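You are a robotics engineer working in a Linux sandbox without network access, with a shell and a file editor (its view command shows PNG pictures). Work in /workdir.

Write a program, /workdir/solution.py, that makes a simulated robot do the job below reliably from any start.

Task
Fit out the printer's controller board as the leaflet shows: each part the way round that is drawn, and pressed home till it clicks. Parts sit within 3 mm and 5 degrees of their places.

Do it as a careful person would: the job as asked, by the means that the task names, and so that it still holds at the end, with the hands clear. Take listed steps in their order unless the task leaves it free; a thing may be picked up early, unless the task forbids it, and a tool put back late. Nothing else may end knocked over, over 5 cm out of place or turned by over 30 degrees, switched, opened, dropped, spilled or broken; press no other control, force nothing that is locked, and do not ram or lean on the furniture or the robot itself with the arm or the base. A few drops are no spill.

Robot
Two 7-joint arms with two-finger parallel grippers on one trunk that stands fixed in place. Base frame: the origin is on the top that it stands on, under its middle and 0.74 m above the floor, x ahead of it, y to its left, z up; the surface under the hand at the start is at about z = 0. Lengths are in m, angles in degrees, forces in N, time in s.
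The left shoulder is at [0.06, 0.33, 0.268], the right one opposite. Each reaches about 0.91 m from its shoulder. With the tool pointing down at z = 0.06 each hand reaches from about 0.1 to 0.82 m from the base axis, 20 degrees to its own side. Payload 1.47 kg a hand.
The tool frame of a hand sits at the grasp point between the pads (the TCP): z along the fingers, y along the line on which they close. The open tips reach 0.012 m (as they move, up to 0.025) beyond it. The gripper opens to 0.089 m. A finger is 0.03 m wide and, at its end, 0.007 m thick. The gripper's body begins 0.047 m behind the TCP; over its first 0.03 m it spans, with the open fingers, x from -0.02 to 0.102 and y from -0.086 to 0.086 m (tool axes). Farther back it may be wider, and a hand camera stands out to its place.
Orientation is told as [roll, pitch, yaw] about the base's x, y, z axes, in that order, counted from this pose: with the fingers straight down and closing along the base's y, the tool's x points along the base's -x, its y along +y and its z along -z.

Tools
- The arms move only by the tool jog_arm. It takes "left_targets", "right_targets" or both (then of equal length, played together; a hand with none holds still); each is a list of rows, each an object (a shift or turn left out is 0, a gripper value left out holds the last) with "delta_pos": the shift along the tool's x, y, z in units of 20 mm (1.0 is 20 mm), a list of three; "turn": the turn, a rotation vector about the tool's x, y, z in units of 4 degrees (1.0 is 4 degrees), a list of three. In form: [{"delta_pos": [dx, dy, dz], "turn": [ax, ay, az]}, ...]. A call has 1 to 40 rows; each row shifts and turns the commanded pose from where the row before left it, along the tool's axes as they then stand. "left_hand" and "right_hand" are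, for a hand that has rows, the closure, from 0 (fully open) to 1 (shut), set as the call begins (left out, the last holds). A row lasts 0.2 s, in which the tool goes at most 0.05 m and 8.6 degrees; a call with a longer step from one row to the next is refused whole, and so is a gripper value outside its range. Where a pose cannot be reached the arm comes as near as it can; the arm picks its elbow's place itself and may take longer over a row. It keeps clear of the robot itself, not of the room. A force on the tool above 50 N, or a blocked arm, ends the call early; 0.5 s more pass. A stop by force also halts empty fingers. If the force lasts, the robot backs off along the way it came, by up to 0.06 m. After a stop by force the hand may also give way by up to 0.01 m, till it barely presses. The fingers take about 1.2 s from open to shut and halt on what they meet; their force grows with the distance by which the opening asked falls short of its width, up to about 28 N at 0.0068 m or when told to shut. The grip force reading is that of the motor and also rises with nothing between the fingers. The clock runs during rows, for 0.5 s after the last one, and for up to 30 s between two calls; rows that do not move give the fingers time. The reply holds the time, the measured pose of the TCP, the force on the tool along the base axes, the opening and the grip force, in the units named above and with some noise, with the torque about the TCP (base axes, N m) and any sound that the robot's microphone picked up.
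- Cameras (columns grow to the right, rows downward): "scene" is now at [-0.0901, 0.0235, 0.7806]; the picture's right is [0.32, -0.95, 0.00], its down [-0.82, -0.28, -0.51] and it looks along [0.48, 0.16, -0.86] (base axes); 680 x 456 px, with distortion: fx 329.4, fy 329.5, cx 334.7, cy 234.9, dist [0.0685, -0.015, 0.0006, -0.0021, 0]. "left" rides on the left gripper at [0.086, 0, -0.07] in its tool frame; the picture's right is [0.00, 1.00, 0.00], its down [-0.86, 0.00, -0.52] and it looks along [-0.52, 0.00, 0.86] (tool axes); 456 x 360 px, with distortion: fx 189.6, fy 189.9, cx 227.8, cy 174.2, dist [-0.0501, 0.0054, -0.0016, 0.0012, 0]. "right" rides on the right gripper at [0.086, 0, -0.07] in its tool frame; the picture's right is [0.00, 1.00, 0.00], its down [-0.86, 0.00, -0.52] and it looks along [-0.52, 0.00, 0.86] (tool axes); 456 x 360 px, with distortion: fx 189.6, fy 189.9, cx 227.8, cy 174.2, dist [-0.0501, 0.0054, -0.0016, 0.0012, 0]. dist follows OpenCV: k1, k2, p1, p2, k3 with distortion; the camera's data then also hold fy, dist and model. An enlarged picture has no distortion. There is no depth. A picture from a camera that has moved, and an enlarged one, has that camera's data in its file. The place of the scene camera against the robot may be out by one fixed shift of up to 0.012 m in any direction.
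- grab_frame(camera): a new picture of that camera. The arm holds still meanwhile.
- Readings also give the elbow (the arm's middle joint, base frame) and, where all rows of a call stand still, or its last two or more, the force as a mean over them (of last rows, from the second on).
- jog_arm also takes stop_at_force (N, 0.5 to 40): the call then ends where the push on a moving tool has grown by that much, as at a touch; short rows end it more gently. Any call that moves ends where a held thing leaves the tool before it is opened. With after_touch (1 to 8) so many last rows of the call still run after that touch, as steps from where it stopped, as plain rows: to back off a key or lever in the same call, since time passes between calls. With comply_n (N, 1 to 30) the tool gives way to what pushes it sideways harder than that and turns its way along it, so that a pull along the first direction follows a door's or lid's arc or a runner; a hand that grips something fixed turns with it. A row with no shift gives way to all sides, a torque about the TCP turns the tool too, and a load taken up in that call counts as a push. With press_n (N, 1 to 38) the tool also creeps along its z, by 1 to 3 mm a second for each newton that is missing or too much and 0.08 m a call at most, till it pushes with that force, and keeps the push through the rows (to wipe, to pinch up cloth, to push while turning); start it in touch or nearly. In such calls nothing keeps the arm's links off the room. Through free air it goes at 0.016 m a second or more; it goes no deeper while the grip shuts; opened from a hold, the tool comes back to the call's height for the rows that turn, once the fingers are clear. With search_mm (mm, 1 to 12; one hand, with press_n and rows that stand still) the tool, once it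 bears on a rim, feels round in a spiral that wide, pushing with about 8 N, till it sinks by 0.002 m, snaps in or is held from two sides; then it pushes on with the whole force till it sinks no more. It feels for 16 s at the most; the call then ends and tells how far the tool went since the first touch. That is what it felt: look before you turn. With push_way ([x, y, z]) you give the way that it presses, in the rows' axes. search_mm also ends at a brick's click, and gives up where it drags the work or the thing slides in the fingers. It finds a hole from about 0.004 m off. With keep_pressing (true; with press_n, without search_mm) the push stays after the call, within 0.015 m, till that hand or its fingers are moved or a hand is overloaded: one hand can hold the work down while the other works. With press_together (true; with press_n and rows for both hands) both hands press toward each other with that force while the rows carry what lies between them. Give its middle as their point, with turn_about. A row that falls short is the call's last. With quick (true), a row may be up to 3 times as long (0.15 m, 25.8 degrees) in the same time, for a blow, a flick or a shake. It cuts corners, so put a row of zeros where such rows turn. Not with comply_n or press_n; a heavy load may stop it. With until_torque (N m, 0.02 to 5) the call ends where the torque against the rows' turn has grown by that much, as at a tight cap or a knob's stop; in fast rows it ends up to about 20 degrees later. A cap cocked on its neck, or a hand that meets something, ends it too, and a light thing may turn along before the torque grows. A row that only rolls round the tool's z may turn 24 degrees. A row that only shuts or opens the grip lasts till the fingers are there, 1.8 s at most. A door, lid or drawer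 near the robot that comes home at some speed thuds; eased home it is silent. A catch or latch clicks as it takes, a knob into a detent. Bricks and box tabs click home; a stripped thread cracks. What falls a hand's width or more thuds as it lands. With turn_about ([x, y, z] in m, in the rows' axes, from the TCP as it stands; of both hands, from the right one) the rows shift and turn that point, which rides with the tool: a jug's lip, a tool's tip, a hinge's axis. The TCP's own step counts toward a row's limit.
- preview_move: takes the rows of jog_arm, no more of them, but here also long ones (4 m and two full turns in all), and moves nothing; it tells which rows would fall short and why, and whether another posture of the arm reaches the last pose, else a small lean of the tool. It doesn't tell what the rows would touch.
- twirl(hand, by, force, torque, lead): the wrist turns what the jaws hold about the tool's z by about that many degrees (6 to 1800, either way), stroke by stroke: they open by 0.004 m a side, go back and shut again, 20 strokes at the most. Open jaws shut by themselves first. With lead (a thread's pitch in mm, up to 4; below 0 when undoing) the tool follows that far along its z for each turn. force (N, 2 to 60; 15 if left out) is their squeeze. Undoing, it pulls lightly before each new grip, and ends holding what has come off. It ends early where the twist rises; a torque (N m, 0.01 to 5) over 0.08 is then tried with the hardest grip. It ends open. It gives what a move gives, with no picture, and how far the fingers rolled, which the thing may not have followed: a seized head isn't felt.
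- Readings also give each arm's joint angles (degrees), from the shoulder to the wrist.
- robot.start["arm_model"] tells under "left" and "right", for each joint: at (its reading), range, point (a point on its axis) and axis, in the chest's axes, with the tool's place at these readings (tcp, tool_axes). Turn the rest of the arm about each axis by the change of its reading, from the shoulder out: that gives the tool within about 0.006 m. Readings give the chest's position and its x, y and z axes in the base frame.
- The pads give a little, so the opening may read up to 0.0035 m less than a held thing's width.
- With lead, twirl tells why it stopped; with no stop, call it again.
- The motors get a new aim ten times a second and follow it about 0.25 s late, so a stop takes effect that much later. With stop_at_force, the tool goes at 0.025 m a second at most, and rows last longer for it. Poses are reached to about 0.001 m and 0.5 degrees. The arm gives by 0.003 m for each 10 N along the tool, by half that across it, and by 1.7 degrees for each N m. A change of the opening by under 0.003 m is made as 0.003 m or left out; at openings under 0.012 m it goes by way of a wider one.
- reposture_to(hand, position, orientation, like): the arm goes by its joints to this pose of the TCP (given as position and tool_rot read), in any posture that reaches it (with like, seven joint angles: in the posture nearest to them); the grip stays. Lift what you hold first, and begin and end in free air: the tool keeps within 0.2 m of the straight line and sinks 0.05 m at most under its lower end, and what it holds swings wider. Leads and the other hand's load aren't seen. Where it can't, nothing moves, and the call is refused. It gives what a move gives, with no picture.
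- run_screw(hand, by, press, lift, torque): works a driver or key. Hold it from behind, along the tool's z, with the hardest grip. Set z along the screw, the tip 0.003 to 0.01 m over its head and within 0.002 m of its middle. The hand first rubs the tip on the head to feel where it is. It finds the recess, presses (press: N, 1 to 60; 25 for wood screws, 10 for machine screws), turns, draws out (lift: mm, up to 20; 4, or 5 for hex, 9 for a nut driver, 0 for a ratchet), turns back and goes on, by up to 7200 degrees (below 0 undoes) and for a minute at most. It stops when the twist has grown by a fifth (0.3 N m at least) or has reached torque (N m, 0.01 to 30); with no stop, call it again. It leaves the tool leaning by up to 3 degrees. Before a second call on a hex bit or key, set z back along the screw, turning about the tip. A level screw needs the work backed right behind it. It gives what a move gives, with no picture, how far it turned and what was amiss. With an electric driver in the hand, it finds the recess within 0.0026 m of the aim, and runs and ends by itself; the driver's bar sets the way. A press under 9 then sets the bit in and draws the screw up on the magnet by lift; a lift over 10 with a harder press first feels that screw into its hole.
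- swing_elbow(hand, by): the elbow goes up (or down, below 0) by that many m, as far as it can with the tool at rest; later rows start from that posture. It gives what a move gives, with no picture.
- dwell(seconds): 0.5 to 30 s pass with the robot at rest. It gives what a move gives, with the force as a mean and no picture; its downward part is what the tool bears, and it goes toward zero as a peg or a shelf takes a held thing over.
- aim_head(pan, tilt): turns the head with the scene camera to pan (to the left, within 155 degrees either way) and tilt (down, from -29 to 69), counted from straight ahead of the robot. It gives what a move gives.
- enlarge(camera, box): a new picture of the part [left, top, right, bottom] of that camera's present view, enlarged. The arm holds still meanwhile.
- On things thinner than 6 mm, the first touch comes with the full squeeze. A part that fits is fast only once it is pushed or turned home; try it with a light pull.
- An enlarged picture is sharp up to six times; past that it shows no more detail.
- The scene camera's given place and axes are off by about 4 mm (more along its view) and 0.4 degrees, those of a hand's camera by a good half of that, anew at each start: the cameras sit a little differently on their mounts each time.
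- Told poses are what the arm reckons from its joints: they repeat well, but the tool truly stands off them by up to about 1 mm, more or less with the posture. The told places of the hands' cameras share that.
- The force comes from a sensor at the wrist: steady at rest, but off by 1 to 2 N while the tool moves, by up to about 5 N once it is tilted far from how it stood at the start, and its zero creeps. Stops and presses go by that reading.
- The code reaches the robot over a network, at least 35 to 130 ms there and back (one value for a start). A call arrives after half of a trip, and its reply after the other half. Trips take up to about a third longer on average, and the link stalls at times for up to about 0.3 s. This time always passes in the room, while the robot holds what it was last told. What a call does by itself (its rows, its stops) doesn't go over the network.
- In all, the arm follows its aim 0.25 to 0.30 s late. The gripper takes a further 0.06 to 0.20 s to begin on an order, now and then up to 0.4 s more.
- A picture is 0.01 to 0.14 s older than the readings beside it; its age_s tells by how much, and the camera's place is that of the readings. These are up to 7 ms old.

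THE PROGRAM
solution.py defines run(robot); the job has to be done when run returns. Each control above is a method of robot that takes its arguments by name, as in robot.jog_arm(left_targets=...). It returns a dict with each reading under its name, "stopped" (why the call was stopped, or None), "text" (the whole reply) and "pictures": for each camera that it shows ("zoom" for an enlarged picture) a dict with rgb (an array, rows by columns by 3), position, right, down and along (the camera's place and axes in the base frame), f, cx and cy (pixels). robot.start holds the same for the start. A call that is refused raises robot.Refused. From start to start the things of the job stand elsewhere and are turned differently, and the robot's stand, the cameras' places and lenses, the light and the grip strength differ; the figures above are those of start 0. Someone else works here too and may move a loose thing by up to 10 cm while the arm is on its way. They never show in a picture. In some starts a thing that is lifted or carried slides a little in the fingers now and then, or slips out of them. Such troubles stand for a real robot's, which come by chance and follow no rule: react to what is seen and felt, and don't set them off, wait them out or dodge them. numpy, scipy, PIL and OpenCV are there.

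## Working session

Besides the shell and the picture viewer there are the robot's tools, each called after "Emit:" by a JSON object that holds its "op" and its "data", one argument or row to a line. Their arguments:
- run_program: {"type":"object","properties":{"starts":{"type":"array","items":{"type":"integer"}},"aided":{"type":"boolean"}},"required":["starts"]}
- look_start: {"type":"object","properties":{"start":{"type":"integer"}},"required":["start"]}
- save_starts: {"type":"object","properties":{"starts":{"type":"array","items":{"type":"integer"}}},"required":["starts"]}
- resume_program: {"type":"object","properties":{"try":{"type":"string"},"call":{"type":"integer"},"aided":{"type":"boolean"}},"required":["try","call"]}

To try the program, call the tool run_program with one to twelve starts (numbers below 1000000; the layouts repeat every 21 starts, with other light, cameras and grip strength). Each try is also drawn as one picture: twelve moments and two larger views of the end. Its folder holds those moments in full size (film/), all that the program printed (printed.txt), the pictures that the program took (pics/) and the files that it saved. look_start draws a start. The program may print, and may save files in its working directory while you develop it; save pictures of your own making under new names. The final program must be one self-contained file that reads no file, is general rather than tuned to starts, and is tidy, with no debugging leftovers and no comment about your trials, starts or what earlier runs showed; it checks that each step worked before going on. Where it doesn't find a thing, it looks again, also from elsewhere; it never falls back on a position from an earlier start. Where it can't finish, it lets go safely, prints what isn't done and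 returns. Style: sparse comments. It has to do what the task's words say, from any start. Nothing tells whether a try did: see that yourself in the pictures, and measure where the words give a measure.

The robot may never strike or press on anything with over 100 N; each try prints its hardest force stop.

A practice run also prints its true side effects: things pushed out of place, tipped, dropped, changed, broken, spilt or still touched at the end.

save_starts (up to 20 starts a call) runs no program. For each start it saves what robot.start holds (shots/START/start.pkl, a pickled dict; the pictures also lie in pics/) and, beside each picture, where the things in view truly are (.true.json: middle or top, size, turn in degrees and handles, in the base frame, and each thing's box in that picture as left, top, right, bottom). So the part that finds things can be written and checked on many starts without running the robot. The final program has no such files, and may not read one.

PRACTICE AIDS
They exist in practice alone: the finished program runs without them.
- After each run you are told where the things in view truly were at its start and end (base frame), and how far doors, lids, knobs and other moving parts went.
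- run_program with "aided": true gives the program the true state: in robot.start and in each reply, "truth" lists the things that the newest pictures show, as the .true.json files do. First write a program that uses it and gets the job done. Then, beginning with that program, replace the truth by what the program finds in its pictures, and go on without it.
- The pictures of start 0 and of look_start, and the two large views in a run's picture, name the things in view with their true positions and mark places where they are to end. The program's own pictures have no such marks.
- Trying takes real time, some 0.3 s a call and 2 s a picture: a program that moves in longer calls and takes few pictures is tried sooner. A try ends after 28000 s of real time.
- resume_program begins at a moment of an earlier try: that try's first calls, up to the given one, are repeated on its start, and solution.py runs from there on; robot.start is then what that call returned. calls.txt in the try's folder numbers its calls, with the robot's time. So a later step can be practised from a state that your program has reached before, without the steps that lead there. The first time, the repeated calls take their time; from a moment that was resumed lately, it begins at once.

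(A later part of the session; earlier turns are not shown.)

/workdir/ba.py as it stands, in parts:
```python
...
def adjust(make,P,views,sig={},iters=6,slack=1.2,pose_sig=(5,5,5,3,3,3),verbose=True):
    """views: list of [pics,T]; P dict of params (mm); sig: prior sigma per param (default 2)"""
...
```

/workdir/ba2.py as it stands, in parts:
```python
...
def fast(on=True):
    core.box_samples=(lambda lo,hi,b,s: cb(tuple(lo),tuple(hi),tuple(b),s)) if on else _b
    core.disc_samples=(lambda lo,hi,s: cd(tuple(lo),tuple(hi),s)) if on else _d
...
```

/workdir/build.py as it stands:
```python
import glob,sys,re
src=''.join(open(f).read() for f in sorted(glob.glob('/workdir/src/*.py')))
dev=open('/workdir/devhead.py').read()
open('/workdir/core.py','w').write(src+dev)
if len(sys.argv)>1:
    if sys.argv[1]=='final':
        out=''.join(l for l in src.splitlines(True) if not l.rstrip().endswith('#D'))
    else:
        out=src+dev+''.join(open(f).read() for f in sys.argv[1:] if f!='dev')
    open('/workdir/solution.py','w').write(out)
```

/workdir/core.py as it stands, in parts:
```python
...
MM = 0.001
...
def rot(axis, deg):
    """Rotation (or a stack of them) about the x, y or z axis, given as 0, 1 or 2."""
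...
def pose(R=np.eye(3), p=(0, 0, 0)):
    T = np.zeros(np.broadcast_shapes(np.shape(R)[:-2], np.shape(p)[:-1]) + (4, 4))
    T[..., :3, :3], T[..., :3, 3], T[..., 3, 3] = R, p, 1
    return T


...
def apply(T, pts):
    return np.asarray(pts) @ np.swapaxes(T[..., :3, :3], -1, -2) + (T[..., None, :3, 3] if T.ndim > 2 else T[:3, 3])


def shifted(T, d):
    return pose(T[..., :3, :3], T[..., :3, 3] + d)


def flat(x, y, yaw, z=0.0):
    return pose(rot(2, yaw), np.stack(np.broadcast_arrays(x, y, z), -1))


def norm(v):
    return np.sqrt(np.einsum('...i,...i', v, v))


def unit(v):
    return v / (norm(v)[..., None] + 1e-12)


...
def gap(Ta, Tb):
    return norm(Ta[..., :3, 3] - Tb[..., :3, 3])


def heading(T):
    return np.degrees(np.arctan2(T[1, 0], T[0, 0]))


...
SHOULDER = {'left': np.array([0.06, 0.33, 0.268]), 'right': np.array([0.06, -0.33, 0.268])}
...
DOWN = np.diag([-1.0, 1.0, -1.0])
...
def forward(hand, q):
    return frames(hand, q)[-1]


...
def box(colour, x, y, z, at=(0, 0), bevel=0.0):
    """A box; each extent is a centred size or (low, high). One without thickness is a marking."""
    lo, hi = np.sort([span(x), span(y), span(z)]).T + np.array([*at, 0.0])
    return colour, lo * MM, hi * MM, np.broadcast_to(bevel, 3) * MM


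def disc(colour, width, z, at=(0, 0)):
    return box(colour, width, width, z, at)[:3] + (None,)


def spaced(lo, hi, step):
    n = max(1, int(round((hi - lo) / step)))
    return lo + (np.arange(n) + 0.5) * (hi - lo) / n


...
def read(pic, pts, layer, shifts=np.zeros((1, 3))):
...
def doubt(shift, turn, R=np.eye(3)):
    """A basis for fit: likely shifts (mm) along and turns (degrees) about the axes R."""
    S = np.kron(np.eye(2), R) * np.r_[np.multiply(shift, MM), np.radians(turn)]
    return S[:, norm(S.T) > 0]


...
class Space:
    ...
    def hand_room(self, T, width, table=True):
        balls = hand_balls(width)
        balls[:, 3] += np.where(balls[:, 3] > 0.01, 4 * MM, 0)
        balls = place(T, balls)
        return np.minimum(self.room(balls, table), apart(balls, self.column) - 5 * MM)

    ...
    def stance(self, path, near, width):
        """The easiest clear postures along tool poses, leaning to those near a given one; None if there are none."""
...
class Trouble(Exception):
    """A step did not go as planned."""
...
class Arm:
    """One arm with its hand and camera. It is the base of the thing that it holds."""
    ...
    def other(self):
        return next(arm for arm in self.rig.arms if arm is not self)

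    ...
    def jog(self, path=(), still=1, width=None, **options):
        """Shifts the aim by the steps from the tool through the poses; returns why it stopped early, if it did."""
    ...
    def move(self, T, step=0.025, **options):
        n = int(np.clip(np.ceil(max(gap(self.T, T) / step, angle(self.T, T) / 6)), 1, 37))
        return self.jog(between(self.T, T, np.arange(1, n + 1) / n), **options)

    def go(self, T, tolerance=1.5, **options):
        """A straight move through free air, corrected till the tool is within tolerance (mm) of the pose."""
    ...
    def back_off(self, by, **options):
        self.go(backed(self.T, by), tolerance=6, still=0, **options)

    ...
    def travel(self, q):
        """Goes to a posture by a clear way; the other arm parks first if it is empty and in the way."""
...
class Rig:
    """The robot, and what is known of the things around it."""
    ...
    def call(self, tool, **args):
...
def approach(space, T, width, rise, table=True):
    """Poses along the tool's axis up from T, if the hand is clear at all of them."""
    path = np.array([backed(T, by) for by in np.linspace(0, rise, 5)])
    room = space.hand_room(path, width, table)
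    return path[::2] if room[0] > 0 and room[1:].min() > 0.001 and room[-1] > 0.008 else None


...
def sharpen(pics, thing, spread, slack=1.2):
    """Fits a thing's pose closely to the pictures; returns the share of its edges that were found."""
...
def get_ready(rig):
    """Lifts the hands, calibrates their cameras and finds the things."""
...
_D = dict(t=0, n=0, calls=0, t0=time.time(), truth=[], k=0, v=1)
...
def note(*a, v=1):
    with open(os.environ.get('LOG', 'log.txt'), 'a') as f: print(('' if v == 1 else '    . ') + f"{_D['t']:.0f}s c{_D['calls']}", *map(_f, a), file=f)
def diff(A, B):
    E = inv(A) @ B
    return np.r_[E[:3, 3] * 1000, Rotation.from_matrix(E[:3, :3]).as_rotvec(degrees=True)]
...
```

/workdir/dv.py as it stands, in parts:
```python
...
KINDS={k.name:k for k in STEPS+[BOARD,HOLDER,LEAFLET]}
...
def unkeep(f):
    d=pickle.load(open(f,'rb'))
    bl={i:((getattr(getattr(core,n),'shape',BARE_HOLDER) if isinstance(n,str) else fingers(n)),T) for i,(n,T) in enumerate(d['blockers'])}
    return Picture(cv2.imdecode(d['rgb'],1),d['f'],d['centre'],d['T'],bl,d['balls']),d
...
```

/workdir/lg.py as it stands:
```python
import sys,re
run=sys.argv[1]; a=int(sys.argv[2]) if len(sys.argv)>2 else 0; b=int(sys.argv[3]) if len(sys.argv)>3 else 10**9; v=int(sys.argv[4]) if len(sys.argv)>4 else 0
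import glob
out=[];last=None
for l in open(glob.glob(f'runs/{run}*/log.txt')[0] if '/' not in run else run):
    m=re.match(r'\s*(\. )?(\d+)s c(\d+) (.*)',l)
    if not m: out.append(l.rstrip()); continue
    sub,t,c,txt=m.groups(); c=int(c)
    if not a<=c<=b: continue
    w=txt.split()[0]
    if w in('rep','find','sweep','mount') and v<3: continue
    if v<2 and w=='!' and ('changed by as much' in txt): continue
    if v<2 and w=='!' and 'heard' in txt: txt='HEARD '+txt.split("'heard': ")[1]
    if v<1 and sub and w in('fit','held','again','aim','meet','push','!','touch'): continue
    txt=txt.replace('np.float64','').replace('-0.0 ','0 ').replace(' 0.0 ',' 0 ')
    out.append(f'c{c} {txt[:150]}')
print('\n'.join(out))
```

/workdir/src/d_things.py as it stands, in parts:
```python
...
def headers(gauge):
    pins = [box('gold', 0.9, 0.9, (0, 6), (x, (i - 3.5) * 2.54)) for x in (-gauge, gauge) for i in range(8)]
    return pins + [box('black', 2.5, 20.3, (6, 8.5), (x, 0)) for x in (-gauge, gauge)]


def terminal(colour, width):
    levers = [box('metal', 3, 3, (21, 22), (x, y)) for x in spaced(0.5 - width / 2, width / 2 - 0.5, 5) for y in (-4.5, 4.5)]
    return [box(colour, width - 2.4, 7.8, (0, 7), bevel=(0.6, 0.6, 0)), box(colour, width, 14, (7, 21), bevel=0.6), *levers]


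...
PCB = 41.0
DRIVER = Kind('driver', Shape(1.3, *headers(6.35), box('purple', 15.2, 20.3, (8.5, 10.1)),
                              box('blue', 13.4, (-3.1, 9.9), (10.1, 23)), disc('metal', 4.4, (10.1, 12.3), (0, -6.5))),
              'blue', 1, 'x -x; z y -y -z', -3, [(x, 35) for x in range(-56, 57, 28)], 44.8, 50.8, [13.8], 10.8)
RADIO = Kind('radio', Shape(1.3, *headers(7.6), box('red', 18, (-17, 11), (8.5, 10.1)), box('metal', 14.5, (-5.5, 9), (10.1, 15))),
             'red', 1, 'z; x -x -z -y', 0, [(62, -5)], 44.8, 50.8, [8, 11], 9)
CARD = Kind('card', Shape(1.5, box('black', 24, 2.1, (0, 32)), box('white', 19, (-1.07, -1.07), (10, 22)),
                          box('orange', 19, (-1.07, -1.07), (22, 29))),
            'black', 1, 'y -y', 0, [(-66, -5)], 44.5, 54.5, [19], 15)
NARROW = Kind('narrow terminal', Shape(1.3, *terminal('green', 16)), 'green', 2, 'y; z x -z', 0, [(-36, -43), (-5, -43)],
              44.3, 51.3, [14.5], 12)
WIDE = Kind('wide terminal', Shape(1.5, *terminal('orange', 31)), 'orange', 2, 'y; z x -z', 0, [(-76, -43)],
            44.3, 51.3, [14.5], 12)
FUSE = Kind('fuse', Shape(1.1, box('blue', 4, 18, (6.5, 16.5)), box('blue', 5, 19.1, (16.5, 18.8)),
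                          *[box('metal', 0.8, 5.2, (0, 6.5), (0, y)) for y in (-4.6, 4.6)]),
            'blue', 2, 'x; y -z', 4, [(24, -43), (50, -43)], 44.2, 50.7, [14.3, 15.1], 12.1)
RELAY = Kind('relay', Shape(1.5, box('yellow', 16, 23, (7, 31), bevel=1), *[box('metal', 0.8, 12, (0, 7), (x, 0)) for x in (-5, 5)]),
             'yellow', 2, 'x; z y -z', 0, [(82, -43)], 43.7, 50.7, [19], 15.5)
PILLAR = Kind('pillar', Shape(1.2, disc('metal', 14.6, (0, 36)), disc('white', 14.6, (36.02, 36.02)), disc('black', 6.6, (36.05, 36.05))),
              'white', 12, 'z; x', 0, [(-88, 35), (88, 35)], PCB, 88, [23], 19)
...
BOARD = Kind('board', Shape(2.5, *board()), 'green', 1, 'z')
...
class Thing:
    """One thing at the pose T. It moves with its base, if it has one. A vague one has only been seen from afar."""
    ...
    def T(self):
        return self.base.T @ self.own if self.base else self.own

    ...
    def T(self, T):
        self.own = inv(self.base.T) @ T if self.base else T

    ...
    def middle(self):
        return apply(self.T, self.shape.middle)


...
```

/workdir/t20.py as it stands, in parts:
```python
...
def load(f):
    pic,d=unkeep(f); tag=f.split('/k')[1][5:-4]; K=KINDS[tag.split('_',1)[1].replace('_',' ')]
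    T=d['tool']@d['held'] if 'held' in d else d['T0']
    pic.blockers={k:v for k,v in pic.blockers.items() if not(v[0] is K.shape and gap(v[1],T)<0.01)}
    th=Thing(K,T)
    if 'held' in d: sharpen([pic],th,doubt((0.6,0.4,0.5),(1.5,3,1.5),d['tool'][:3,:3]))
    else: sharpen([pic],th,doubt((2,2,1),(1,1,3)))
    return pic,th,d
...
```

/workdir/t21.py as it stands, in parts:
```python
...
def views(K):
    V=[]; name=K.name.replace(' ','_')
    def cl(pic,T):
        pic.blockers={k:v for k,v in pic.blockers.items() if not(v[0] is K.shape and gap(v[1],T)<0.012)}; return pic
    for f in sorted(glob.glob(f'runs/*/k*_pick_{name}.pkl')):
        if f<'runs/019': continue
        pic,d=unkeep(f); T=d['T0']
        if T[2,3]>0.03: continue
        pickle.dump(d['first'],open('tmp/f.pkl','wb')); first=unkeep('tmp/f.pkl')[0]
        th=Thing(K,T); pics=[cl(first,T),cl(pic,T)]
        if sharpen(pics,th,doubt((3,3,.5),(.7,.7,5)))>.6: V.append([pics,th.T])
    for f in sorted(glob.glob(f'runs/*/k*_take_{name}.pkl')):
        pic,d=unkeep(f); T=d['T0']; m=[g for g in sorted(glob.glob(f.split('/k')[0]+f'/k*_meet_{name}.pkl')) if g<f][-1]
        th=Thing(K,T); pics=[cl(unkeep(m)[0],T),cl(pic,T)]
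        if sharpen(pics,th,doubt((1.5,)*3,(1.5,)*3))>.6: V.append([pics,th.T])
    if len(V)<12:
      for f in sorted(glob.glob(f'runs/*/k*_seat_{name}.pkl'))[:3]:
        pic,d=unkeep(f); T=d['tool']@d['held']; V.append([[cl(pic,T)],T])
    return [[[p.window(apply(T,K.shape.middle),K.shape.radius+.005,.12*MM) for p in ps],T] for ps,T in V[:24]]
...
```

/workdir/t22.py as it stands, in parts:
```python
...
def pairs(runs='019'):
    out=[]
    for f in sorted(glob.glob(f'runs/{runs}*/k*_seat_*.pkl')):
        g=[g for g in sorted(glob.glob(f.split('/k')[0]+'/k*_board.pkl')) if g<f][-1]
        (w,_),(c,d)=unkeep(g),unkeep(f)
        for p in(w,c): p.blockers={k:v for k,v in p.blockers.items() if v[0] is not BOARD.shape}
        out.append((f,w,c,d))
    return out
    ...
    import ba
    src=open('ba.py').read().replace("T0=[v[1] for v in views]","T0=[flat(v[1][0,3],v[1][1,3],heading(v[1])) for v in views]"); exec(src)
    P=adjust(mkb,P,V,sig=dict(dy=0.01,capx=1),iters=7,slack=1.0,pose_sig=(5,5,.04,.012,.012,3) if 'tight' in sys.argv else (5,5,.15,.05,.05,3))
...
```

```bash
cd /workdir && cat > t23.py <<'E'
from t22 import *
import re
V=[]; N=[]; cnt={}
for f,w,c,d in pairs():
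    k=f.split('/')[1]+f.split('seat_')[1]; cnt[k]=cnt.get(k,0)+1
    if cnt[k]>2: continue
    b=Thing(BOARD,d['T0']); sharpen([w,c],b,doubt((3,3,1),(.3,.3,2))); V+=[[[w,c],b.T]]; N.append((f,d))
ba2.fast()
src=open('ba.py').read().replace("T0=[v[1] for v in views]","T0=[flat(v[1][0,3],v[1][1,3],heading(v[1])) for v in views]"); exec(src)
fixed='pitch dy rx ry cx cy ox ty g1 g2 f1 f2 fy yx px py dg rg yg capx'.split()
P=adjust(mkb,P,V,sig={k:0 for k in fixed},iters=8,slack=1.0,pose_sig=(5,5,.15,.04,.04,3))
TR={'0':(.267,.364),'3':(.34,.27),'4':(.497,.256),'5':(.283,.252),'7':(.365,.242),'8':(.345,.203)}
E=[]
for (f,d),v in zip(N,V):
    e=np.r_[v[1][:2,3]-TR[f[14]],v[1][2,3]]*1000; E.append(e@d['tool'][:3,:3]); print(f[14:-4],E[-1].round(1),end=' | ')
print(np.mean(E,0))
E
OMP_NUM_THREADS=1 python t23.py
```

```text
median res mm 0.200 | P=40.09, bl=210.24, bw=122.69, cl=220.97, cw=132.98, ch=32.23, L=212.38, W=126.19, chip=15.59, chiph=42.56, chipx=-4.09, chipy=-5.02, dw=19.48, dl=24.24, dt=49.29, dm=2.73, dn=20.46, capd=6.27, caph=46.86, capy=55.11, rw=21.92, cl2=29.76, cw2=8.00, ct=53.02, cm=25.61, cn=3.46, ol=35.16, tw=13.80, tt=49.96, om=29.79, tn=8.90, gl=19.65, gm=15.11, fw=8.15, fl=21.14, ft=49.24, fm=2.69, fn=16.39, yw=16.60, yl=17.68, yt=49.19, yn=13.89, pd=5.66, ph=85.34
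0/k0089_seat_fuse [-1.5 -0.2 -0.2] | 3/k0059_seat_radio [ 0.1  1.3 -0.2] | 3/k0068_seat_radio [-0.4  1.2 -0.6] | 3/k0479_seat_card [-1.6  0.9  0.2] | 4/k0043_seat_pillar [ 1.4 -2.1 -0.4] | 4/k0073_seat_pillar [ 0.8 -2.4  0.9] | 4/k0375_seat_fan_bridge [-3.2  4.5  0.3] | 4/k0413_seat_fan_bridge [-0.1  1.2  0.6] | 5/k0052_seat_wide_terminal [-1.9 -0.1 -0.2] | 5/k0153_seat_pillar [ 0.5  2.6 -0.2] | 5/k0209_seat_pillar [-3.   2.4 -0.3] | 7/k0042_seat_card [-1.3  0.6 -0.2] | 7/k0081_seat_driver [ 0.6 -0.7  0.5] | 7/k0094_seat_driver [-0.  -0.3 -0.3] | 8/k0053_seat_narrow_terminal [-1.  -1.6  0. ] | 8/k0117_seat_relay [0.2 1.  0.2] | 8/k0137_seat_relay [-56.5   0.9   0.4] | [-3.92836748  0.54591326  0.03204471]
```

```bash
cd /workdir && python - <<'E'
import re
p='src/d_things.py'; s=open(p).read()
def rep(a,b):
    global s
    assert a in s,a
    s=s.replace(a,b)
rep("""    pins = [box('gold', 0.9, 0.9, (0, 6), (x, (i - 3.5) * 2.54)) for x in (-gauge, gauge) for i in range(8)]
    return pins + [box('black', 2.5, 20.3, (6, 8.5), (x, 0)) for x in (-gauge, gauge)]""","""    pins = [box('gold', 0.9, 0.9, (0, 6.3), (x, (i - 3.5) * 2.54)) for x in (-gauge, gauge) for i in range(8)]
    return pins + [box('black', 2.5, 20.3, (6.3, 8.6), (x, 0)) for x in (-gauge, gauge)]""")
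rep("""    levers = [box('metal', 3, 3, (21, 22), (x, y)) for x in spaced(0.5 - width / 2, width / 2 - 0.5, 5) for y in (-4.5, 4.5)]
    return [box(colour, width - 2.4, 7.8, (0, 7), bevel=(0.6, 0.6, 0)), box(colour, width, 14, (7, 21), bevel=0.6), *levers]""",
"""    width = 5.08 * poles
    levers = [box('metal', 3, 2.6, (21.4, 22.2), (x, y)) for x in spaced(-width / 2, width / 2, 5.08) for y in (-4.4, 4.4)]
    return [box(colour, width - 1.3, 8, (0, 7.5), bevel=(0.6, 0.6, 0)), box(colour, width + 0.9, 14, (7.5, 21.4), bevel=0.6), *levers]""")
rep("def terminal(colour, width)","def terminal(colour, poles)")
rep("terminal('green', 16)","terminal('green', 3)"); rep("terminal('orange', 31)","terminal('orange', 6)")
rep("box('purple', 15.2, 20.3, (8.5, 10.1))","box('purple', 15.2, 20.4, (8.6, 10.2))")
rep("box('blue', 13.4, (-3.1, 9.9), (10.1, 23)), disc('metal', 4.4, (10.1, 12.3), (0, -6.5))","box('blue', 13.9, (-3.1, 9.9), (10.2, 23)), disc('metal', 4.3, (10.2, 11.9), (0, -7))")
rep("box('red', 18, (-17, 11), (8.5, 10.1)), box('metal', 14.5, (-5.5, 9), (10.1, 15))","box('red', 17.9, (-16.1, 11.9), (8.6, 10.2)), box('metal', 14.6, (-4.6, 10.3), (10.2, 15.2))")
rep("box('blue', 4, 18, (6.5, 16.5)), box('blue', 5, 19.1, (16.5, 18.8))","box('blue', 4, 18.5, (6.4, 16.3)), box('blue', 5.3, 19.1, (16.3, 18.6))"); rep("0.8, 5.2, (0, 6.5)","0.8, 5.2, (0, 6.4)")
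rep("box('yellow', 16, 23, (7, 31), bevel=1), *[box('metal', 0.8, 12, (0, 7)","box('yellow', 15.3, 23, (6.8, 31), bevel=1), *[box('metal', 0.8, 12, (0, 6.8)")
rep("disc('metal', 14.6, (0, 36)), disc('white', 14.6, (36.02, 36.02)), disc('black', 6.6,","disc('metal', 15, (0, 36)), disc('white', 15, (36.02, 36.02)), disc('black', 6.5,")
open(p,'w').write(s)
E
python build.py; cat > t24.py <<'E'
from dv import *
E=[]
for f in sorted(glob.glob('runs/019*/k*_pick_*.pkl')):
    pic,d=unkeep(f); T=d['T0']; K=KINDS[f.split('pick_')[1][:-4].replace('_',' ')]
    if T[2,3]>0.02 or K is CARD: continue
    pickle.dump(d['first'],open('tmp/f.pkl','wb')); first=unkeep('tmp/f.pkl')[0]
    for p in(first,pic): p.blockers={k:v for k,v in p.blockers.items() if not(v[0] is K.shape and gap(v[1],T)<0.012)}
    th=Thing(K,T); sharpen([first,pic],th,doubt((3,3,3),(.7,.7,5))); fd=sharpen([first,pic],th,doubt((3,3,3),(.7,.7,5)))
    r=min(K.rests,key=lambda r:norm(r[2,:3]-th.T[2,:3])); z=(th.middle[2]-apply(r,K.shape.middle)[2])*1000
    print(f[14:-4],'%.2f z %.1f tilt %.1f'%(fd,z,57.3*norm(r[2,:3]-th.T[2,:3])),end=' | '); E.append(z)
print(np.median(E))
E
python t24.py; python lg.py 019_start8 124 140 1
```

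```text
0/k0026_pick_driver 0.98 z -1.5 tilt 0.4 | 0/k0064_pick_fuse 0.88 z -1.4 tilt 1.4 | 0/k0781_pick_radio 0.89 z -0.7 tilt 0.6 | 3/k0026_pick_radio 0.46 z -0.8 tilt 0.9 | 3/k0047_pick_radio 0.95 z -1.5 tilt 0.6 | 3/k0095_pick_radio 0.94 z -2.0 tilt 1.5 | 3/k0494_pick_narrow_terminal 0.90 z -1.2 tilt 0.6 | 4/k0027_pick_pillar 0.93 z -0.8 tilt 0.5 | 4/k0062_pick_pillar 0.93 z -1.9 tilt 0.2 | 4/k0364_pick_fan_bridge 0.97 z -0.8 tilt 0.1 | 5/k0027_pick_wide_terminal 0.80 z -1.3 tilt 0.3 | 5/k0079_pick_relay 0.95 z -1.0 tilt 0.6 | 5/k0144_pick_pillar 0.79 z -1.1 tilt 0.9 | 5/k0199_pick_pillar 0.94 z -1.3 tilt 0.5 | 7/k0057_pick_driver 0.97 z -0.5 tilt 0.1 | 7/k0119_pick_driver 0.99 z -0.6 tilt 0.3 | 8/k0026_pick_narrow_terminal 0.91 z -1.5 tilt 0.7 | 8/k0074_pick_relay 0.95 z -0.6 tilt 0.7 | 8/k0090_pick_relay 0.88 z -0.9 tilt 0.1 | -1.1236438192352114
c124 in relay right [0.4 -1.1 -5.2 -0.2 0.1 0.2] 0
c124 TROUBLE the relay does not go in
c127 held relay stayed 1.34 0.93 slid 1.35 [-0.5 0.1 0.4 -0.5 0.1 -0.1]
c127 fit relay 0.90 [0.1 -0.1 0.1 -0.3 -0.1 0.1]
c128 again board 0.67 0.64 [27.2 0 0.4 0.8 -0.3 -0.8]
c128 fit board 0.41 [-0.2 -0.6 -0.4 0.2 0.1 0.3]
c130 held relay stayed 1.35 0.93 slid 1.30 [-1.3 0.1 1.2 0 0.4 0.0]
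c130 fit relay 0.94 [0.1 0 0 -0.1 0 0.1]
c131 again board 0.48 0.64 [27.0 -0.5 1.2 0 1.2 0.3]
c131 fit board 0.30 [-0.1 -0.1 0.2 0.1 -0.1 0.1]
c133 held relay stayed 1.41 0.93 slid 1.37 [-0.5 0 0.4 -0.2 0.2 -0.1]
c133 fit relay 0.92 [0 0 0 -0.2 0.1 0.2]
c134 again board 0.20 0.32 [-3.9 34.6 -1.5 -0.2 -0.3 92.3]
c135 again board 0.60 0.73 [1.3 -0.5 -0.7 -0.4 -1.1 -0.5]
c135 fit board 0.38 [-0.5 -0.3 0.5 0.2 0.1 0.6]
c137 held relay stayed 1.38 0.93 slid 1.38 [-0.6 -0.1 0.7 0 0.8 0.1]
c137 fit relay 0.91 [0.0 0 0 0 -0.3 0.2]
c137 fit board 0.32 [0 0 0 0 0.0 0.1]
c137 fit board 0.06 [1.0 -0.7 0 0 0 0.0]
c140 aim [0.1 0 0.1 0 -0.4 -0.1]
```

```bash
cd /workdir && cat > x7.py <<'E'


def run(robot):
    import traceback
    rig = Rig(robot); rng = np.random.default_rng(int(robot.start['left_position'][0] * 1e4)); out = []
    get_ready(rig)
    def leg(arm, stop):
        T = forward(arm.hand, stop); q0 = arm.q
        turn = Rotation.from_matrix(T[:3, :3] @ DOWN).as_euler('xyz', degrees=True)
        rec = dict(hand=arm.hand, q0=q0, q=stop, other=arm.other.q, room=float(arm.space().hand_room(T, arm.width)))
        try:
            rig.call('reposture_to', hand=arm.hand, position=T[:3, 3].tolist(), orientation=turn.tolist(), like=stop.tolist())
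            rec.update(ok=True, got=arm.q)
        except Trouble as e:
            n = int(min(38, np.abs(stop - q0).max() / 3 + 2)); path = forward(arm.hand, np.linspace(q0, stop, n + 1)[1:])
            rec.update(ok=False, why=str(e))
            if np.abs(stop - q0).max() < 70:
                try:
                    rec['stopped'] = arm.jog(path, stop_at_force=None) if False else arm.jog(path)
                    rec.update(got=arm.q, err=diff(T, arm.T), text=rig.read['text'][:0])
                except Trouble as e2: rec['jogfail'] = str(e2)
        out.append(rec); pickle.dump(out, open('o.pkl', 'wb'))
        if not rec['ok'] and 'got' not in rec or np.abs(arm.q - stop).max() > 25: raise Trouble('leg')
    def reposture(self, q):
        start = self.q
        for legs in range(1, 9):
            stops = np.linspace(start, q, legs + 1)
            paths = forward(self.hand, np.linspace(stops[:-1], stops[1:], 9))[..., :3, 3]
            if norm(paths - np.linspace(paths[0], paths[-1], 9)).max() < 0.12 and (np.minimum(paths[0], paths[-1]) - paths)[..., 2].max() < 0.03: break
        for stop in stops[1:]: leg(self, stop)
    Arm.reposture = reposture
    n = 0
    while _D['t'] < 520:
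        arm = rig.arms[int(_D['t'] > 280)]
        r = rng.choice([rng.uniform(0.14, 0.27), rng.uniform(0.27, 0.62), rng.uniform(0.62, 0.73)], p=[.45, .25, .3])
        a = rng.uniform(-80, 40) if arm.hand == 'left' else rng.uniform(15, 90)
        tilt = 0 if rng.random() < 0.75 else rng.uniform(-45, 45)
        T = pose(rot(2, rng.uniform(0, 360)) @ DOWN @ rot(1, tilt), SHOULDER[arm.hand] * (1, 1, 0) + r * rot(2, a)[:, 0] + rng.uniform(0.09, 0.13) * Z)
        space = arm.space(); path = approach(space, T, 0.02, 0.07)
        qs = None if path is None or space.hand_room(T, 0.02) < 0.015 else space.stance(path, arm.q, 0.02)
        if qs is None: continue
        try:
            arm.travel(qs[-1]); n += 1
            if tilt == 0 and n % 2:
                side = unit(np.cross(T[:3, 3] - SHOULDER[arm.hand], Z)); lat = lambda P: ((arm.T[:3, 3] - P[:3, 3]) * 1000) @ np.array([np.cross(Z, side), side, Z]).T
                mode = 'AB'[n // 2 % 2]; hover = shifted(T, 0.009 * Z); aim = shifted(T, 0.004 * Z)
                if mode == 'A':
                    arm.go(hover, still=2); e0 = lat(hover); arm.go(aim, tolerance=0.35)
                else:
                    hover = shifted(hover, 0.004 * side); arm.go(hover, still=2); e0 = lat(hover)
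                    arm.move(shifted(aim, 0.0025 * Z + 0.0015 * side)); arm.move(aim)
                e1 = lat(aim); arm.jog([shifted(T, h * MM * Z) for h in (3, 2, 1, 0)]); 
                note('pos', mode, arm.hand, r * 1000, e0, e1, lat(T), diff(T, arm.T)[3:])
                arm.back_off(0.07)
        except Trouble as e: note('TROUBLE', e)
    note('END real', int(time.time() - _D['t0']))
E
python build.py x7.py
```

```text
(no output)
```

Emit:
{"op": "run_program", "data": {
  "starts": [5,8,14],
  "aided": true
}}

```text
start 5: the program ran to its end; ended at 521 s after 273 calls; force stops 0; side effects: none; picture: runs/020_start5/film.png
truly, at the start (base frame, m): controller board middle [0.283, 0.252, 0.044], turned -117.0 degrees; pillar middle [0.291, -0.067, 0.018], turned -98.0 degrees; pillar middle [0.071, 0.064, 0.018], turned -170.0 degrees; yellow relay middle [0.395, 0.054, 0.008], turned -40.0 degrees; motor driver middle [0.657, 0.472, 0.008], turned 166.0 degrees; motor driver middle [0.478, 0.294, 0.008], turned 0.0 degrees; wide terminal middle [0.324, 0.52, 0.007], turned 34.0 degrees; motor driver middle [0.452, 0.39, 0.008], turned -8.0 degrees; motor driver middle [0.683, 0.425, 0.008], turned -104.0 degrees; blue fuse middle [0.456, 0.218, 0.002], turned -43.0 degrees; blue fuse middle [0.534, 0.244, 0.002], turned 170.0 degrees; radio module middle [0.443, 0.17, 0.008], turned 48.0 degrees; motor driver middle [0.374, 0.125, 0.008], turned -132.0 degrees; narrow terminal middle [0.07, 0.168, 0.007], turned -85.0 degrees; narrow terminal middle [0.146, 0.102, 0.007], turned -113.0 degrees; memory card middle [0.188, -0.046, 0.02], turned -127.0 degrees
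truly, at the end (base frame, m): controller board middle [0.283, 0.252, 0.044], turned -117.0 degrees; pillar middle [0.291, -0.067, 0.018], turned -98.0 degrees; pillar middle [0.071, 0.064, 0.018], turned -170.0 degrees; yellow relay middle [0.395, 0.054, 0.008], turned -40.0 degrees; motor driver middle [0.657, 0.472, 0.008], turned 166.0 degrees; motor driver middle [0.478, 0.294, 0.008], turned 0.0 degrees; wide terminal middle [0.324, 0.52, 0.007], turned 34.0 degrees; motor driver middle [0.452, 0.39, 0.008], turned -8.0 degrees; motor driver middle [0.683, 0.425, 0.008], turned -104.0 degrees; blue fuse middle [0.456, 0.218, 0.002], turned -43.0 degrees; blue fuse middle [0.534, 0.244, 0.002], turned 170.0 degrees; radio module middle [0.443, 0.17, 0.008], turned 48.0 degrees; motor driver middle [0.374, 0.125, 0.008], turned -132.0 degrees; narrow terminal middle [0.07, 0.168, 0.007], turned -85.0 degrees; narrow terminal middle [0.146, 0.102, 0.007], turned -113.0 degrees; memory card middle [0.188, -0.046, 0.02], turned -127.0 degrees

start 8: the program ran to its end; ended at 520 s after 272 calls; force stops 0; side effects: none; picture: runs/020_start8/film.png
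truly, at the start (base frame, m): controller board middle [0.345, 0.203, 0.044], turned -131.0 degrees; pillar middle [0.091, 0.045, 0.018], turned -23.0 degrees; pillar middle [0.33, 0.014, 0.018], turned 147.0 degrees; yellow relay middle [0.137, -0.041, 0.008], turned 164.0 degrees; motor driver middle [0.465, 0.443, 0.008], turned 131.0 degrees; motor driver middle [0.493, 0.314, 0.008], turned -107.0 degrees; wide terminal middle [0.59, 0.362, 0.007], turned 46.0 degrees; motor driver middle [0.373, 0.38, 0.008], turned -102.0 degrees; motor driver middle [0.436, 0.068, 0.008], turned 66.0 degrees; blue fuse middle [0.236, 0.323, 0.002], turned 58.0 degrees; blue fuse middle [0.196, 0.279, 0.002], turned 66.0 degrees; radio module middle [0.183, 0.102, 0.008], turned 150.0 degrees; motor driver middle [0.5, 0.376, 0.008], turned 20.0 degrees; narrow terminal middle [0.346, -0.104, 0.007], turned 56.0 degrees; narrow terminal middle [0.377, 0.082, 0.007], turned -133.0 degrees; memory card middle [0.173, -0.088, 0.02], turned -140.0 degrees
truly, at the end (base frame, m): controller board middle [0.345, 0.203, 0.044], turned -131.0 degrees; pillar middle [0.091, 0.045, 0.018], turned -23.0 degrees; pillar middle [0.33, 0.014, 0.018], turned 147.0 degrees; yellow relay middle [0.137, -0.041, 0.008], turned 164.0 degrees; motor driver middle [0.465, 0.443, 0.008], turned 131.0 degrees; motor driver middle [0.493, 0.314, 0.008], turned -107.0 degrees; wide terminal middle [0.59, 0.362, 0.007], turned 46.0 degrees; motor driver middle [0.373, 0.38, 0.008], turned -102.0 degrees; motor driver middle [0.436, 0.068, 0.008], turned 66.0 degrees; blue fuse middle [0.236, 0.323, 0.002], turned 58.0 degrees; blue fuse middle [0.196, 0.279, 0.002], turned 66.0 degrees; radio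 module middle [0.183, 0.102, 0.008], turned 150.0 degrees; motor driver middle [0.5, 0.376, 0.008], turned 20.0 degrees; narrow terminal middle [0.346, -0.104, 0.007], turned 56.0 degrees; narrow terminal middle [0.377, 0.082, 0.007], turned -133.0 degrees; memory card middle [0.173, -0.088, 0.02], turned -140.0 degrees

start 14: the program ran to its end; ended at 521 s after 281 calls; force stops 0; side effects: none; picture: runs/020_start14/film.png
truly, at the start (base frame, m): controller board middle [0.278, 0.19, 0.044], turned -135.0 degrees; pillar middle [0.074, 0.045, 0.018], turned 156.0 degrees; pillar middle [-0.007, 0.1, 0.018], turned 136.0 degrees; yellow relay middle [0.106, 0.1, 0.008], turned 115.0 degrees; motor driver middle [0.316, 0.377, 0.008], turned 86.0 degrees; motor driver middle [0.497, 0.423, 0.008], turned -14.0 degrees; wide terminal middle [0.413, 0.159, 0.007], turned -103.0 degrees; motor driver middle [0.381, 0.3, 0.008], turned -30.0 degrees; motor driver middle [0.51, 0.342, 0.008], turned 109.0 degrees; blue fuse middle [0.501, 0.152, 0.002], turned -126.0 degrees; blue fuse middle [0.275, 0.047, 0.002], turned 168.0 degrees; radio module middle [0.268, -0.067, 0.008], turned -105.0 degrees; motor driver middle [0.233, 0.344, 0.008], turned 134.0 degrees; narrow terminal middle [0.164, -0.174, 0.007], turned 57.0 degrees; narrow terminal middle [0.326, -0.029, 0.007], turned -172.0 degrees; memory card middle [0.135, -0.016, 0.02], turned -132.0 degrees
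truly, at the end (base frame, m): controller board middle [0.278, 0.19, 0.044], turned -135.0 degrees; pillar middle [0.074, 0.045, 0.018], turned 156.0 degrees; pillar middle [-0.007, 0.1, 0.018], turned 136.0 degrees; yellow relay middle [0.106, 0.1, 0.008], turned 115.0 degrees; motor driver middle [0.316, 0.377, 0.008], turned 86.0 degrees; motor driver middle [0.497, 0.423, 0.008], turned -14.0 degrees; wide terminal middle [0.413, 0.159, 0.007], turned -103.0 degrees; motor driver middle [0.381, 0.3, 0.008], turned -30.0 degrees; motor driver middle [0.51, 0.342, 0.008], turned 109.0 degrees; blue fuse middle [0.501, 0.152, 0.002], turned -126.0 degrees; blue fuse middle [0.275, 0.047, 0.002], turned 168.0 degrees; radio module middle [0.268, -0.067, 0.008], turned -105.0 degrees; motor driver middle [0.233, 0.344, 0.008], turned 134.0 degrees; narrow terminal middle [0.164, -0.174, 0.007], turned 57.0 degrees; narrow terminal middle [0.326, -0.029, 0.007], turned -172.0 degrees; memory card middle [0.135, -0.016, 0.02], turned -132.0 degrees
```

```bash
cd /workdir && cat > t25.py <<'E'
from dv import *
np.set_printoptions(precision=0,suppress=True,linewidth=170)
R=[r for f in glob.glob('runs/020*/o.pkl') for r in pickle.load(open(f,'rb'))]
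print(len(R),sum(r['ok'] for r in R))
for r in R:
    if not r['ok']:
        T=forward(r['hand'],r['q']); print(r['hand'][0],r['q0'],r['q'],'z',int(T[2,3]*1e3),'room',int(r['room']*1e3),r['why'][26:40],'|',(r['got']-r['q']) if 'got' in r else '', np.abs(r['err']).max().round(1) if 'err' in r else '',r.get('stopped') or '')
Q=np.array([r['q'] for r in R if r['ok']]); print(Q.min(0),Q.max(0)); print(np.sort(Q[:,5])[:20],np.sort(Q[:,3])[:10],np.sort(Q[:,3])[-10:])
D=np.array([np.abs(r['got']-r['q']).max() for r in R if r['ok']]); print(np.percentile(D,[50,90,99,100]))
E
python t25.py; cat runs/020*/log.txt | grep ' pos ' | cut -d' ' -f4- | sort | cut -c1-100; grep -h TROUBLE runs/020*/log.txt | cut -d' ' -f4- | sort | uniq -c
```

```text
381 377
l [ 21. -12.  -0.  41.  -0. 150. 120.] [  0. -19.   7.  79. -56.  81. 128.] z 751 room 234 it found no wa | [ 6.  0. -3. -1. -2.  2.  1.] 0.4 
l [ 10. -19.  14.  66. -35.  96. 112.] [  2. -26.  27.  93. -72.  43. 105.] z 807 room 184 it found no wa | [ 7.  2. -3. -0. -4.  3.  1.] 0.4 
l [-48. -27.  51. 121. -57.   6. -59.] [ -87.  -33.   70.  137. -148.  -69.  -25.] z 178 room 75 it found no wa |   
r [   4.  -16.   23.   55.  -29.   88. -134.] [ -13.  -21.   47.   70.  -56.   25. -148.] z 932 room 172 it found no wa | [ 16.   5.  -6.  -1. -14.   6.   4.] 1.4 
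[-118.  -73. -144.   35. -170.  -83. -163.] [163.  61. 103. 169. 166. 150. 159.]
[-83. -83. -80. -79. -79. -76. -76. -74. -73. -72. -72. -72. -72. -71. -71. -71. -71. -71. -71. -70.] [35. 37. 37. 40. 40. 40. 43. 48. 50. 53.] [161. 162. 162. 162. 162. 162. 164. 164. 167. 169.]
[ 1.  4. 10. 27.]
A left 148.12 [0.7 0.0 0.6] [-0.1 -0.3 -0.2] [0.4 -0.2 0.4] [0.0 0.0 -0.2]
A left 150.76 [-0.5 -0.1 0.5] [-0.9 0.1 0.7] [0.2 0.5 -0.5] [-0.1 0.0 -0.1]
A left 155.08 [-0.3 0.3 0.1] [0.1 1.2 0.0] [0.1 -0.5 0.3] [-0.4 -0.2 -0.3]
A left 191.01 [0.0 -0.0 -0.3] [0.9 1.0 0.7] [0.0 -0.5 -0.2] [0.0 0.0 -0.1]
A left 195.58 [0.0 0.1 -0.4] [0.3 0.0 -0.9] [0.1 0.7 0.5] [0.2 0.1 -0.2]
A left 213.20 [-0.4 0.4 0.3] [-0.2 0.0 -0.0] [0.3 -0.1 0.4] [-0.2 0.1 0.1]
A left 214.76 [-0.1 0.3 0.2] [0.0 -0.1 -0.1] [0.1 -0.2 0.4] [0.1 -0.0 -0.0]
A left 234.25 [1.0 -0.2 -0.1] [0.7 -0.4 0.5] [-0.0 0.4 0.1] [0.0 0.0 -0.3]
A left 240.79 [-0.4 -0.1 -0.2] [-0.1 -0.5 0.4] [0.5 0.4 0.3] [-0.0 -0.2 -0.0]
A left 241.59 [-0.8 -0.1 0.2] [0.8 -0.2 0.1] [-1.1 0.7 0.6] [0.0 0.0 -0.1]
A left 242.87 [-0.5 0.1 0.6] [-0.1 -0.5 -0.1] [0.2 0.3 0.4] [0.1 0.1 -0.2]
A left 350.63 [-0.3 -0.1 0.3] [0.2 -0.2 0.5] [0.3 1.1 -0.4] [0.0 -0.1 0.1]
A left 406.73 [-0.3 -0.4 1.0] [-0.6 0.5 0.3] [0.4 -0.1 -0.1] [-0.6 0.1 0.5]
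A left 419.83 [0.2 -0.6 0.5] [-0.7 -0.5 0.2] [-0.4 0.3 -0.4] [0.1 -0.0 -0.2]
A left 420.71 [-0.5 0.0 0.6] [0.6 -0.5 -0.3] [-0.4 0.5 0.4] [0.2 0.3 -0.0]
A left 426.79 [-0.3 0.6 -0.6] [0.0 -0.7 -0.7] [0.6 0.5 -0.1] [0.5 -0.2 -0.2]
A left 477.08 [1.0 0.3 0.1] [0.1 0.3 0.0] [-0.8 0.1 -0.2] [0.0 0.0 -0.1]
A left 477.68 [0.0 0.1 0.1] [0.1 -0.6 -0.6] [0.3 -0.1 0.2] [-0.1 -0.0 0.1]
A left 657.58 [0.0 0.9 0.6] [-0.6 -0.0 0.5] [0.7 -0.6 -0.2] [0.0 0.0 0.3]
A right 152.14 [-0.5 -0.3 -0.1] [-0.2 -0.3 -0.1] [-0.2 -0.3 0.3] [0.4 -0.0 -0.0]
A right 155.23 [-0.5 -0.5 0.1] [0.8 0.4 -0.1] [-1.0 0.1 0.1] [0.1 0.2 -0.3]
A right 198.64 [-0.3 -0.5 0.1] [0.8 -1.0 0.0] [-0.0 0.4 0.4] [-0.1 -0.0 0.2]
A right 237.21 [0.2 -0.1 -0.4] [-0.0 -0.2 -0.2] [-0.5 0.5 0.0] [0.1 0.1 -0.0]
A right 333.37 [-0.6 -0.8 -1.0] [-0.8 -0.6 0.3] [0.5 0.4 -0.5] [0.1 -0.0 -0.0]
A right 344.24 [0.0 -0.1 -0.1] [-0.3 0.7 0.2] [-0.5 -0.4 -0.7] [0.3 -0.1 -0.0]
A right 458.51 [0.1 0.2 0.5] [0.4 0.5 -0.0] [-0.6 -0.1 -0.0] [0.1 0.1 0.0]
A right 464.21 [-0.2 0.4 -0.8] [0.7 -0.2 -0.4] [-0.3 0.4 0.5] [0.0 0.0 -0.2]
A right 509.96 [-0.4 0.4 -0.5] [0.2 -0.3 0.4] [-0.3 0.5 -0.3] [0.0 0.0 -0.3]
A right 516.52 [0.4 0.4 -0.3] [-0.6 -0.3 -0.5] [0.2 -0.2 -0.3] [0.0 0.1 -0.0]
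A right 585.61 [-0.2 -0.5 -0.3] [0.4 -0.5 0.1] [-0.2 0.4 -0.1] [0.3 0.1 0.3]
A right 606.80 [0.5 -0.4 0.4] [0.8 -0.2 -0.2] [-0.3 0.4 0.5] [0.0 0.0 0.1]
A right 622.13 [0.6 -0.5 -0.3] [0.3 -0.3 0.1] [-0.1 -0.1 -0.5] [0.2 -0.4 -0.1]
A right 624.36 [-0.1 1.1 -0.6] [0.1 -0.2 -0.1] [0.0 -0.2 -0.2] [0.0 0.0 0.0]
A right 632.37 [-0.1 0.7 -0.1] [0.2 -0.6 -0.8] [0.3 0.7 0.5] [0.0 0.1 -0.4]
B left 151.71 [-0.5 0.1 0.3] [0.2 -0.2 -0.5] [-0.2 -0.2 0.2] [-0.2 -0.3 -0.1]
B left 159.91 [-0.1 0.1 0.2] [-0.2 1.0 -0.4] [0.3 -0.6 -0.2] [-0.1 -0.1 0.1]
B left 179.62 [0.4 -0.9 -0.0] [0.5 0.1 -0.1] [-0.2 -0.0 0.4] [0.2 0.1 -0.0]
B left 189.05 [0.1 0.1 0.3] [-0.5 0.1 0.6] [0.4 -0.6 0.3] [-0.2 0.0 -0.0]
B left 197.28 [0.0 0.9 0.5] [-0.7 -0.1 0.5] [0.5 0.2 -0.4] [0.3 -0.0 -0.1]
B left 198.60 [-0.3 0.4 -0.3] [0.3 -0.0 0.2] [0.1 -0.3 -0.4] [0.1 -0.1 0.2]
B left 207.88 [-0.8 0.1 -0.2] [0.7 -0.1 0.1] [-0.4 -0.1 -0.7] [0.1 0.1 0.2]
B left 217.78 [-0.1 -0.6 -0.3] [0.4 0.1 0.2] [-0.3 -0.1 -0.1] [-0.2 -0.1 0.2]
B left 218.93 [-0.6 -0.1 0.0] [0.4 -0.2 -0.1] [0.5 -0.2 0.4] [0.0 0.0 -0.2]
B left 228.40 [0.4 0.3 -0.5] [0.6 -0.2 0.4] [-0.6 0.3 -0.1] [0.2 0.2 -0.2]
B left 231.65 [-1.0 0.3 -0.1] [-0.8 -0.3 -0.2] [1.2 0.1 0.1] [-0.1 -0.1 -0.3]
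B left 252.65 [-0.3 -0.1 0.1] [-0.0 0.0 -0.2] [-0.1 -0.3 0.2] [-0.1 0.3 0.0]
B left 255.21 [-0.4 -0.4 0.0] [-0.4 -0.3 0.2] [0.7 -0.5 0.0] [-0.2 -0.2 0.1]
B left 301.13 [0.0 -1.1 0.2] [-0.6 0.6 -0.4] [0.4 -0.4 0.1] [0.2 0.6 0.0]
B left 377.64 [1.0 -0.6 0.5] [0.9 0.1 0.1] [-0.5 -0.3 0.5] [-0.1 0.0 -0.1]
B left 391.66 [-0.3 -0.6 -0.7] [0.3 0.4 -0.3] [-0.1 -0.8 0.3] [0.4 -0.2 -0.3]
B left 506.49 [-0.2 -0.3 -0.5] [0.1 -0.1 0.7] [0.5 0.5 -0.6] [-0.0 0.3 0.1]
B left 643.60 [0.6 0.2 0.1] [0.3 -0.3 -0.1] [0.5 0.2 0.4] [0.2 -0.0 -0.1]
B left 649.26 [-0.6 -0.3 0.7] [0.6 -0.2 0.2] [-0.8 -0.2 -0.3] [0.0 0.0 -0.1]
B right 146.93 [0.4 0.1 0.6] [0.2 -0.2 -0.5] [-0.3 -0.3 1.0] [-0.1 -0.0 0.0]
B right 148.34 [-0.6 -0.9 0.6] [-0.1 0.4 -0.4] [0.2 -0.3 0.3] [0.0 -0.1 0.1]
B right 152.80 [-0.1 -0.6 -0.5] [0.3 0.4 0.6] [0.2 0.4 -0.2] [0.1 -0.2 0.0]
B right 157.71 [-0.3 -0.8 -0.1] [-0.7 -0.5 -0.7] [0.3 0.3 0.0] [-0.2 -0.1 -0.0]
B right 159.20 [-0.5 0.4 0.3] [-0.0 0.4 0.1] [-0.1 -0.5 -0.4] [0.2 0.1 -0.0]
B right 175.37 [0.6 -0.3 -0.2] [-0.3 -0.2 -0.1] [0.3 0.0 -0.1] [0.1 -0.0 -0.2]
B right 204.74 [-0.5 -0.0 -0.1] [-0.3 0.3 -0.0] [0.3 -0.2 -0.4] [-0.0 -0.2 -0.0]
B right 205.35 [-0.0 -0.2 0.1] [-0.0 0.2 0.2] [0.0 0.3 -0.8] [-0.2 -0.1 -0.1]
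B right 227.18 [0.2 -0.4 0.5] [-0.3 -0.0 -0.4] [-0.2 -0.3 0.3] [0.0 0.0 0.1]
B right 232.78 [-0.1 0.4 -0.3] [-0.4 -0.3 0.3] [0.5 -0.1 -0.1] [0.0 -0.1 0.1]
B right 247.09 [0.6 0.1 0.0] [0.2 -0.2 0.1] [-0.4 0.2 -0.7] [0.4 -0.1 0.2]
B right 258.36 [0.7 -0.5 -0.2] [0.9 0.6 0.6] [-0.5 0.4 0.1] [0.0 0.2 -0.1]
B right 284.67 [-0.3 0.3 -0.3] [0.1 0.5 0.6] [0.4 -0.3 -0.3] [0.1 0.1 0.1]
B right 408.79 [-0.6 -0.1 0.8] [-0.6 -0.2 -0.1] [0.8 -0.2 0.1] [0.1 -0.1 -0.2]
B right 584.77 [0.1 -0.1 -0.0] [-0.4 -0.2 0.1] [0.2 0.1 -0.7] [0.1 -0.0 -0.0]
B right 621.19 [-0.2 0.2 -0.6] [-0.0 -0.4 0.6] [0.3 0.3 -0.4] [-0.2 0.2 -0.0]
B right 627.35 [0.5 -1.0 -0.3] [0.1 -0.8 0.5] [0.4 0.6 -0.5] [-0.1 -0.0 0.1]
B right 692.68 [-0.6 0.7 -0.7] [-0.2 -0.8 0.5] [0.4 0.4 -0.4] [-0.1 0.1 0.3]
      2 leg
      2 no clear way
```

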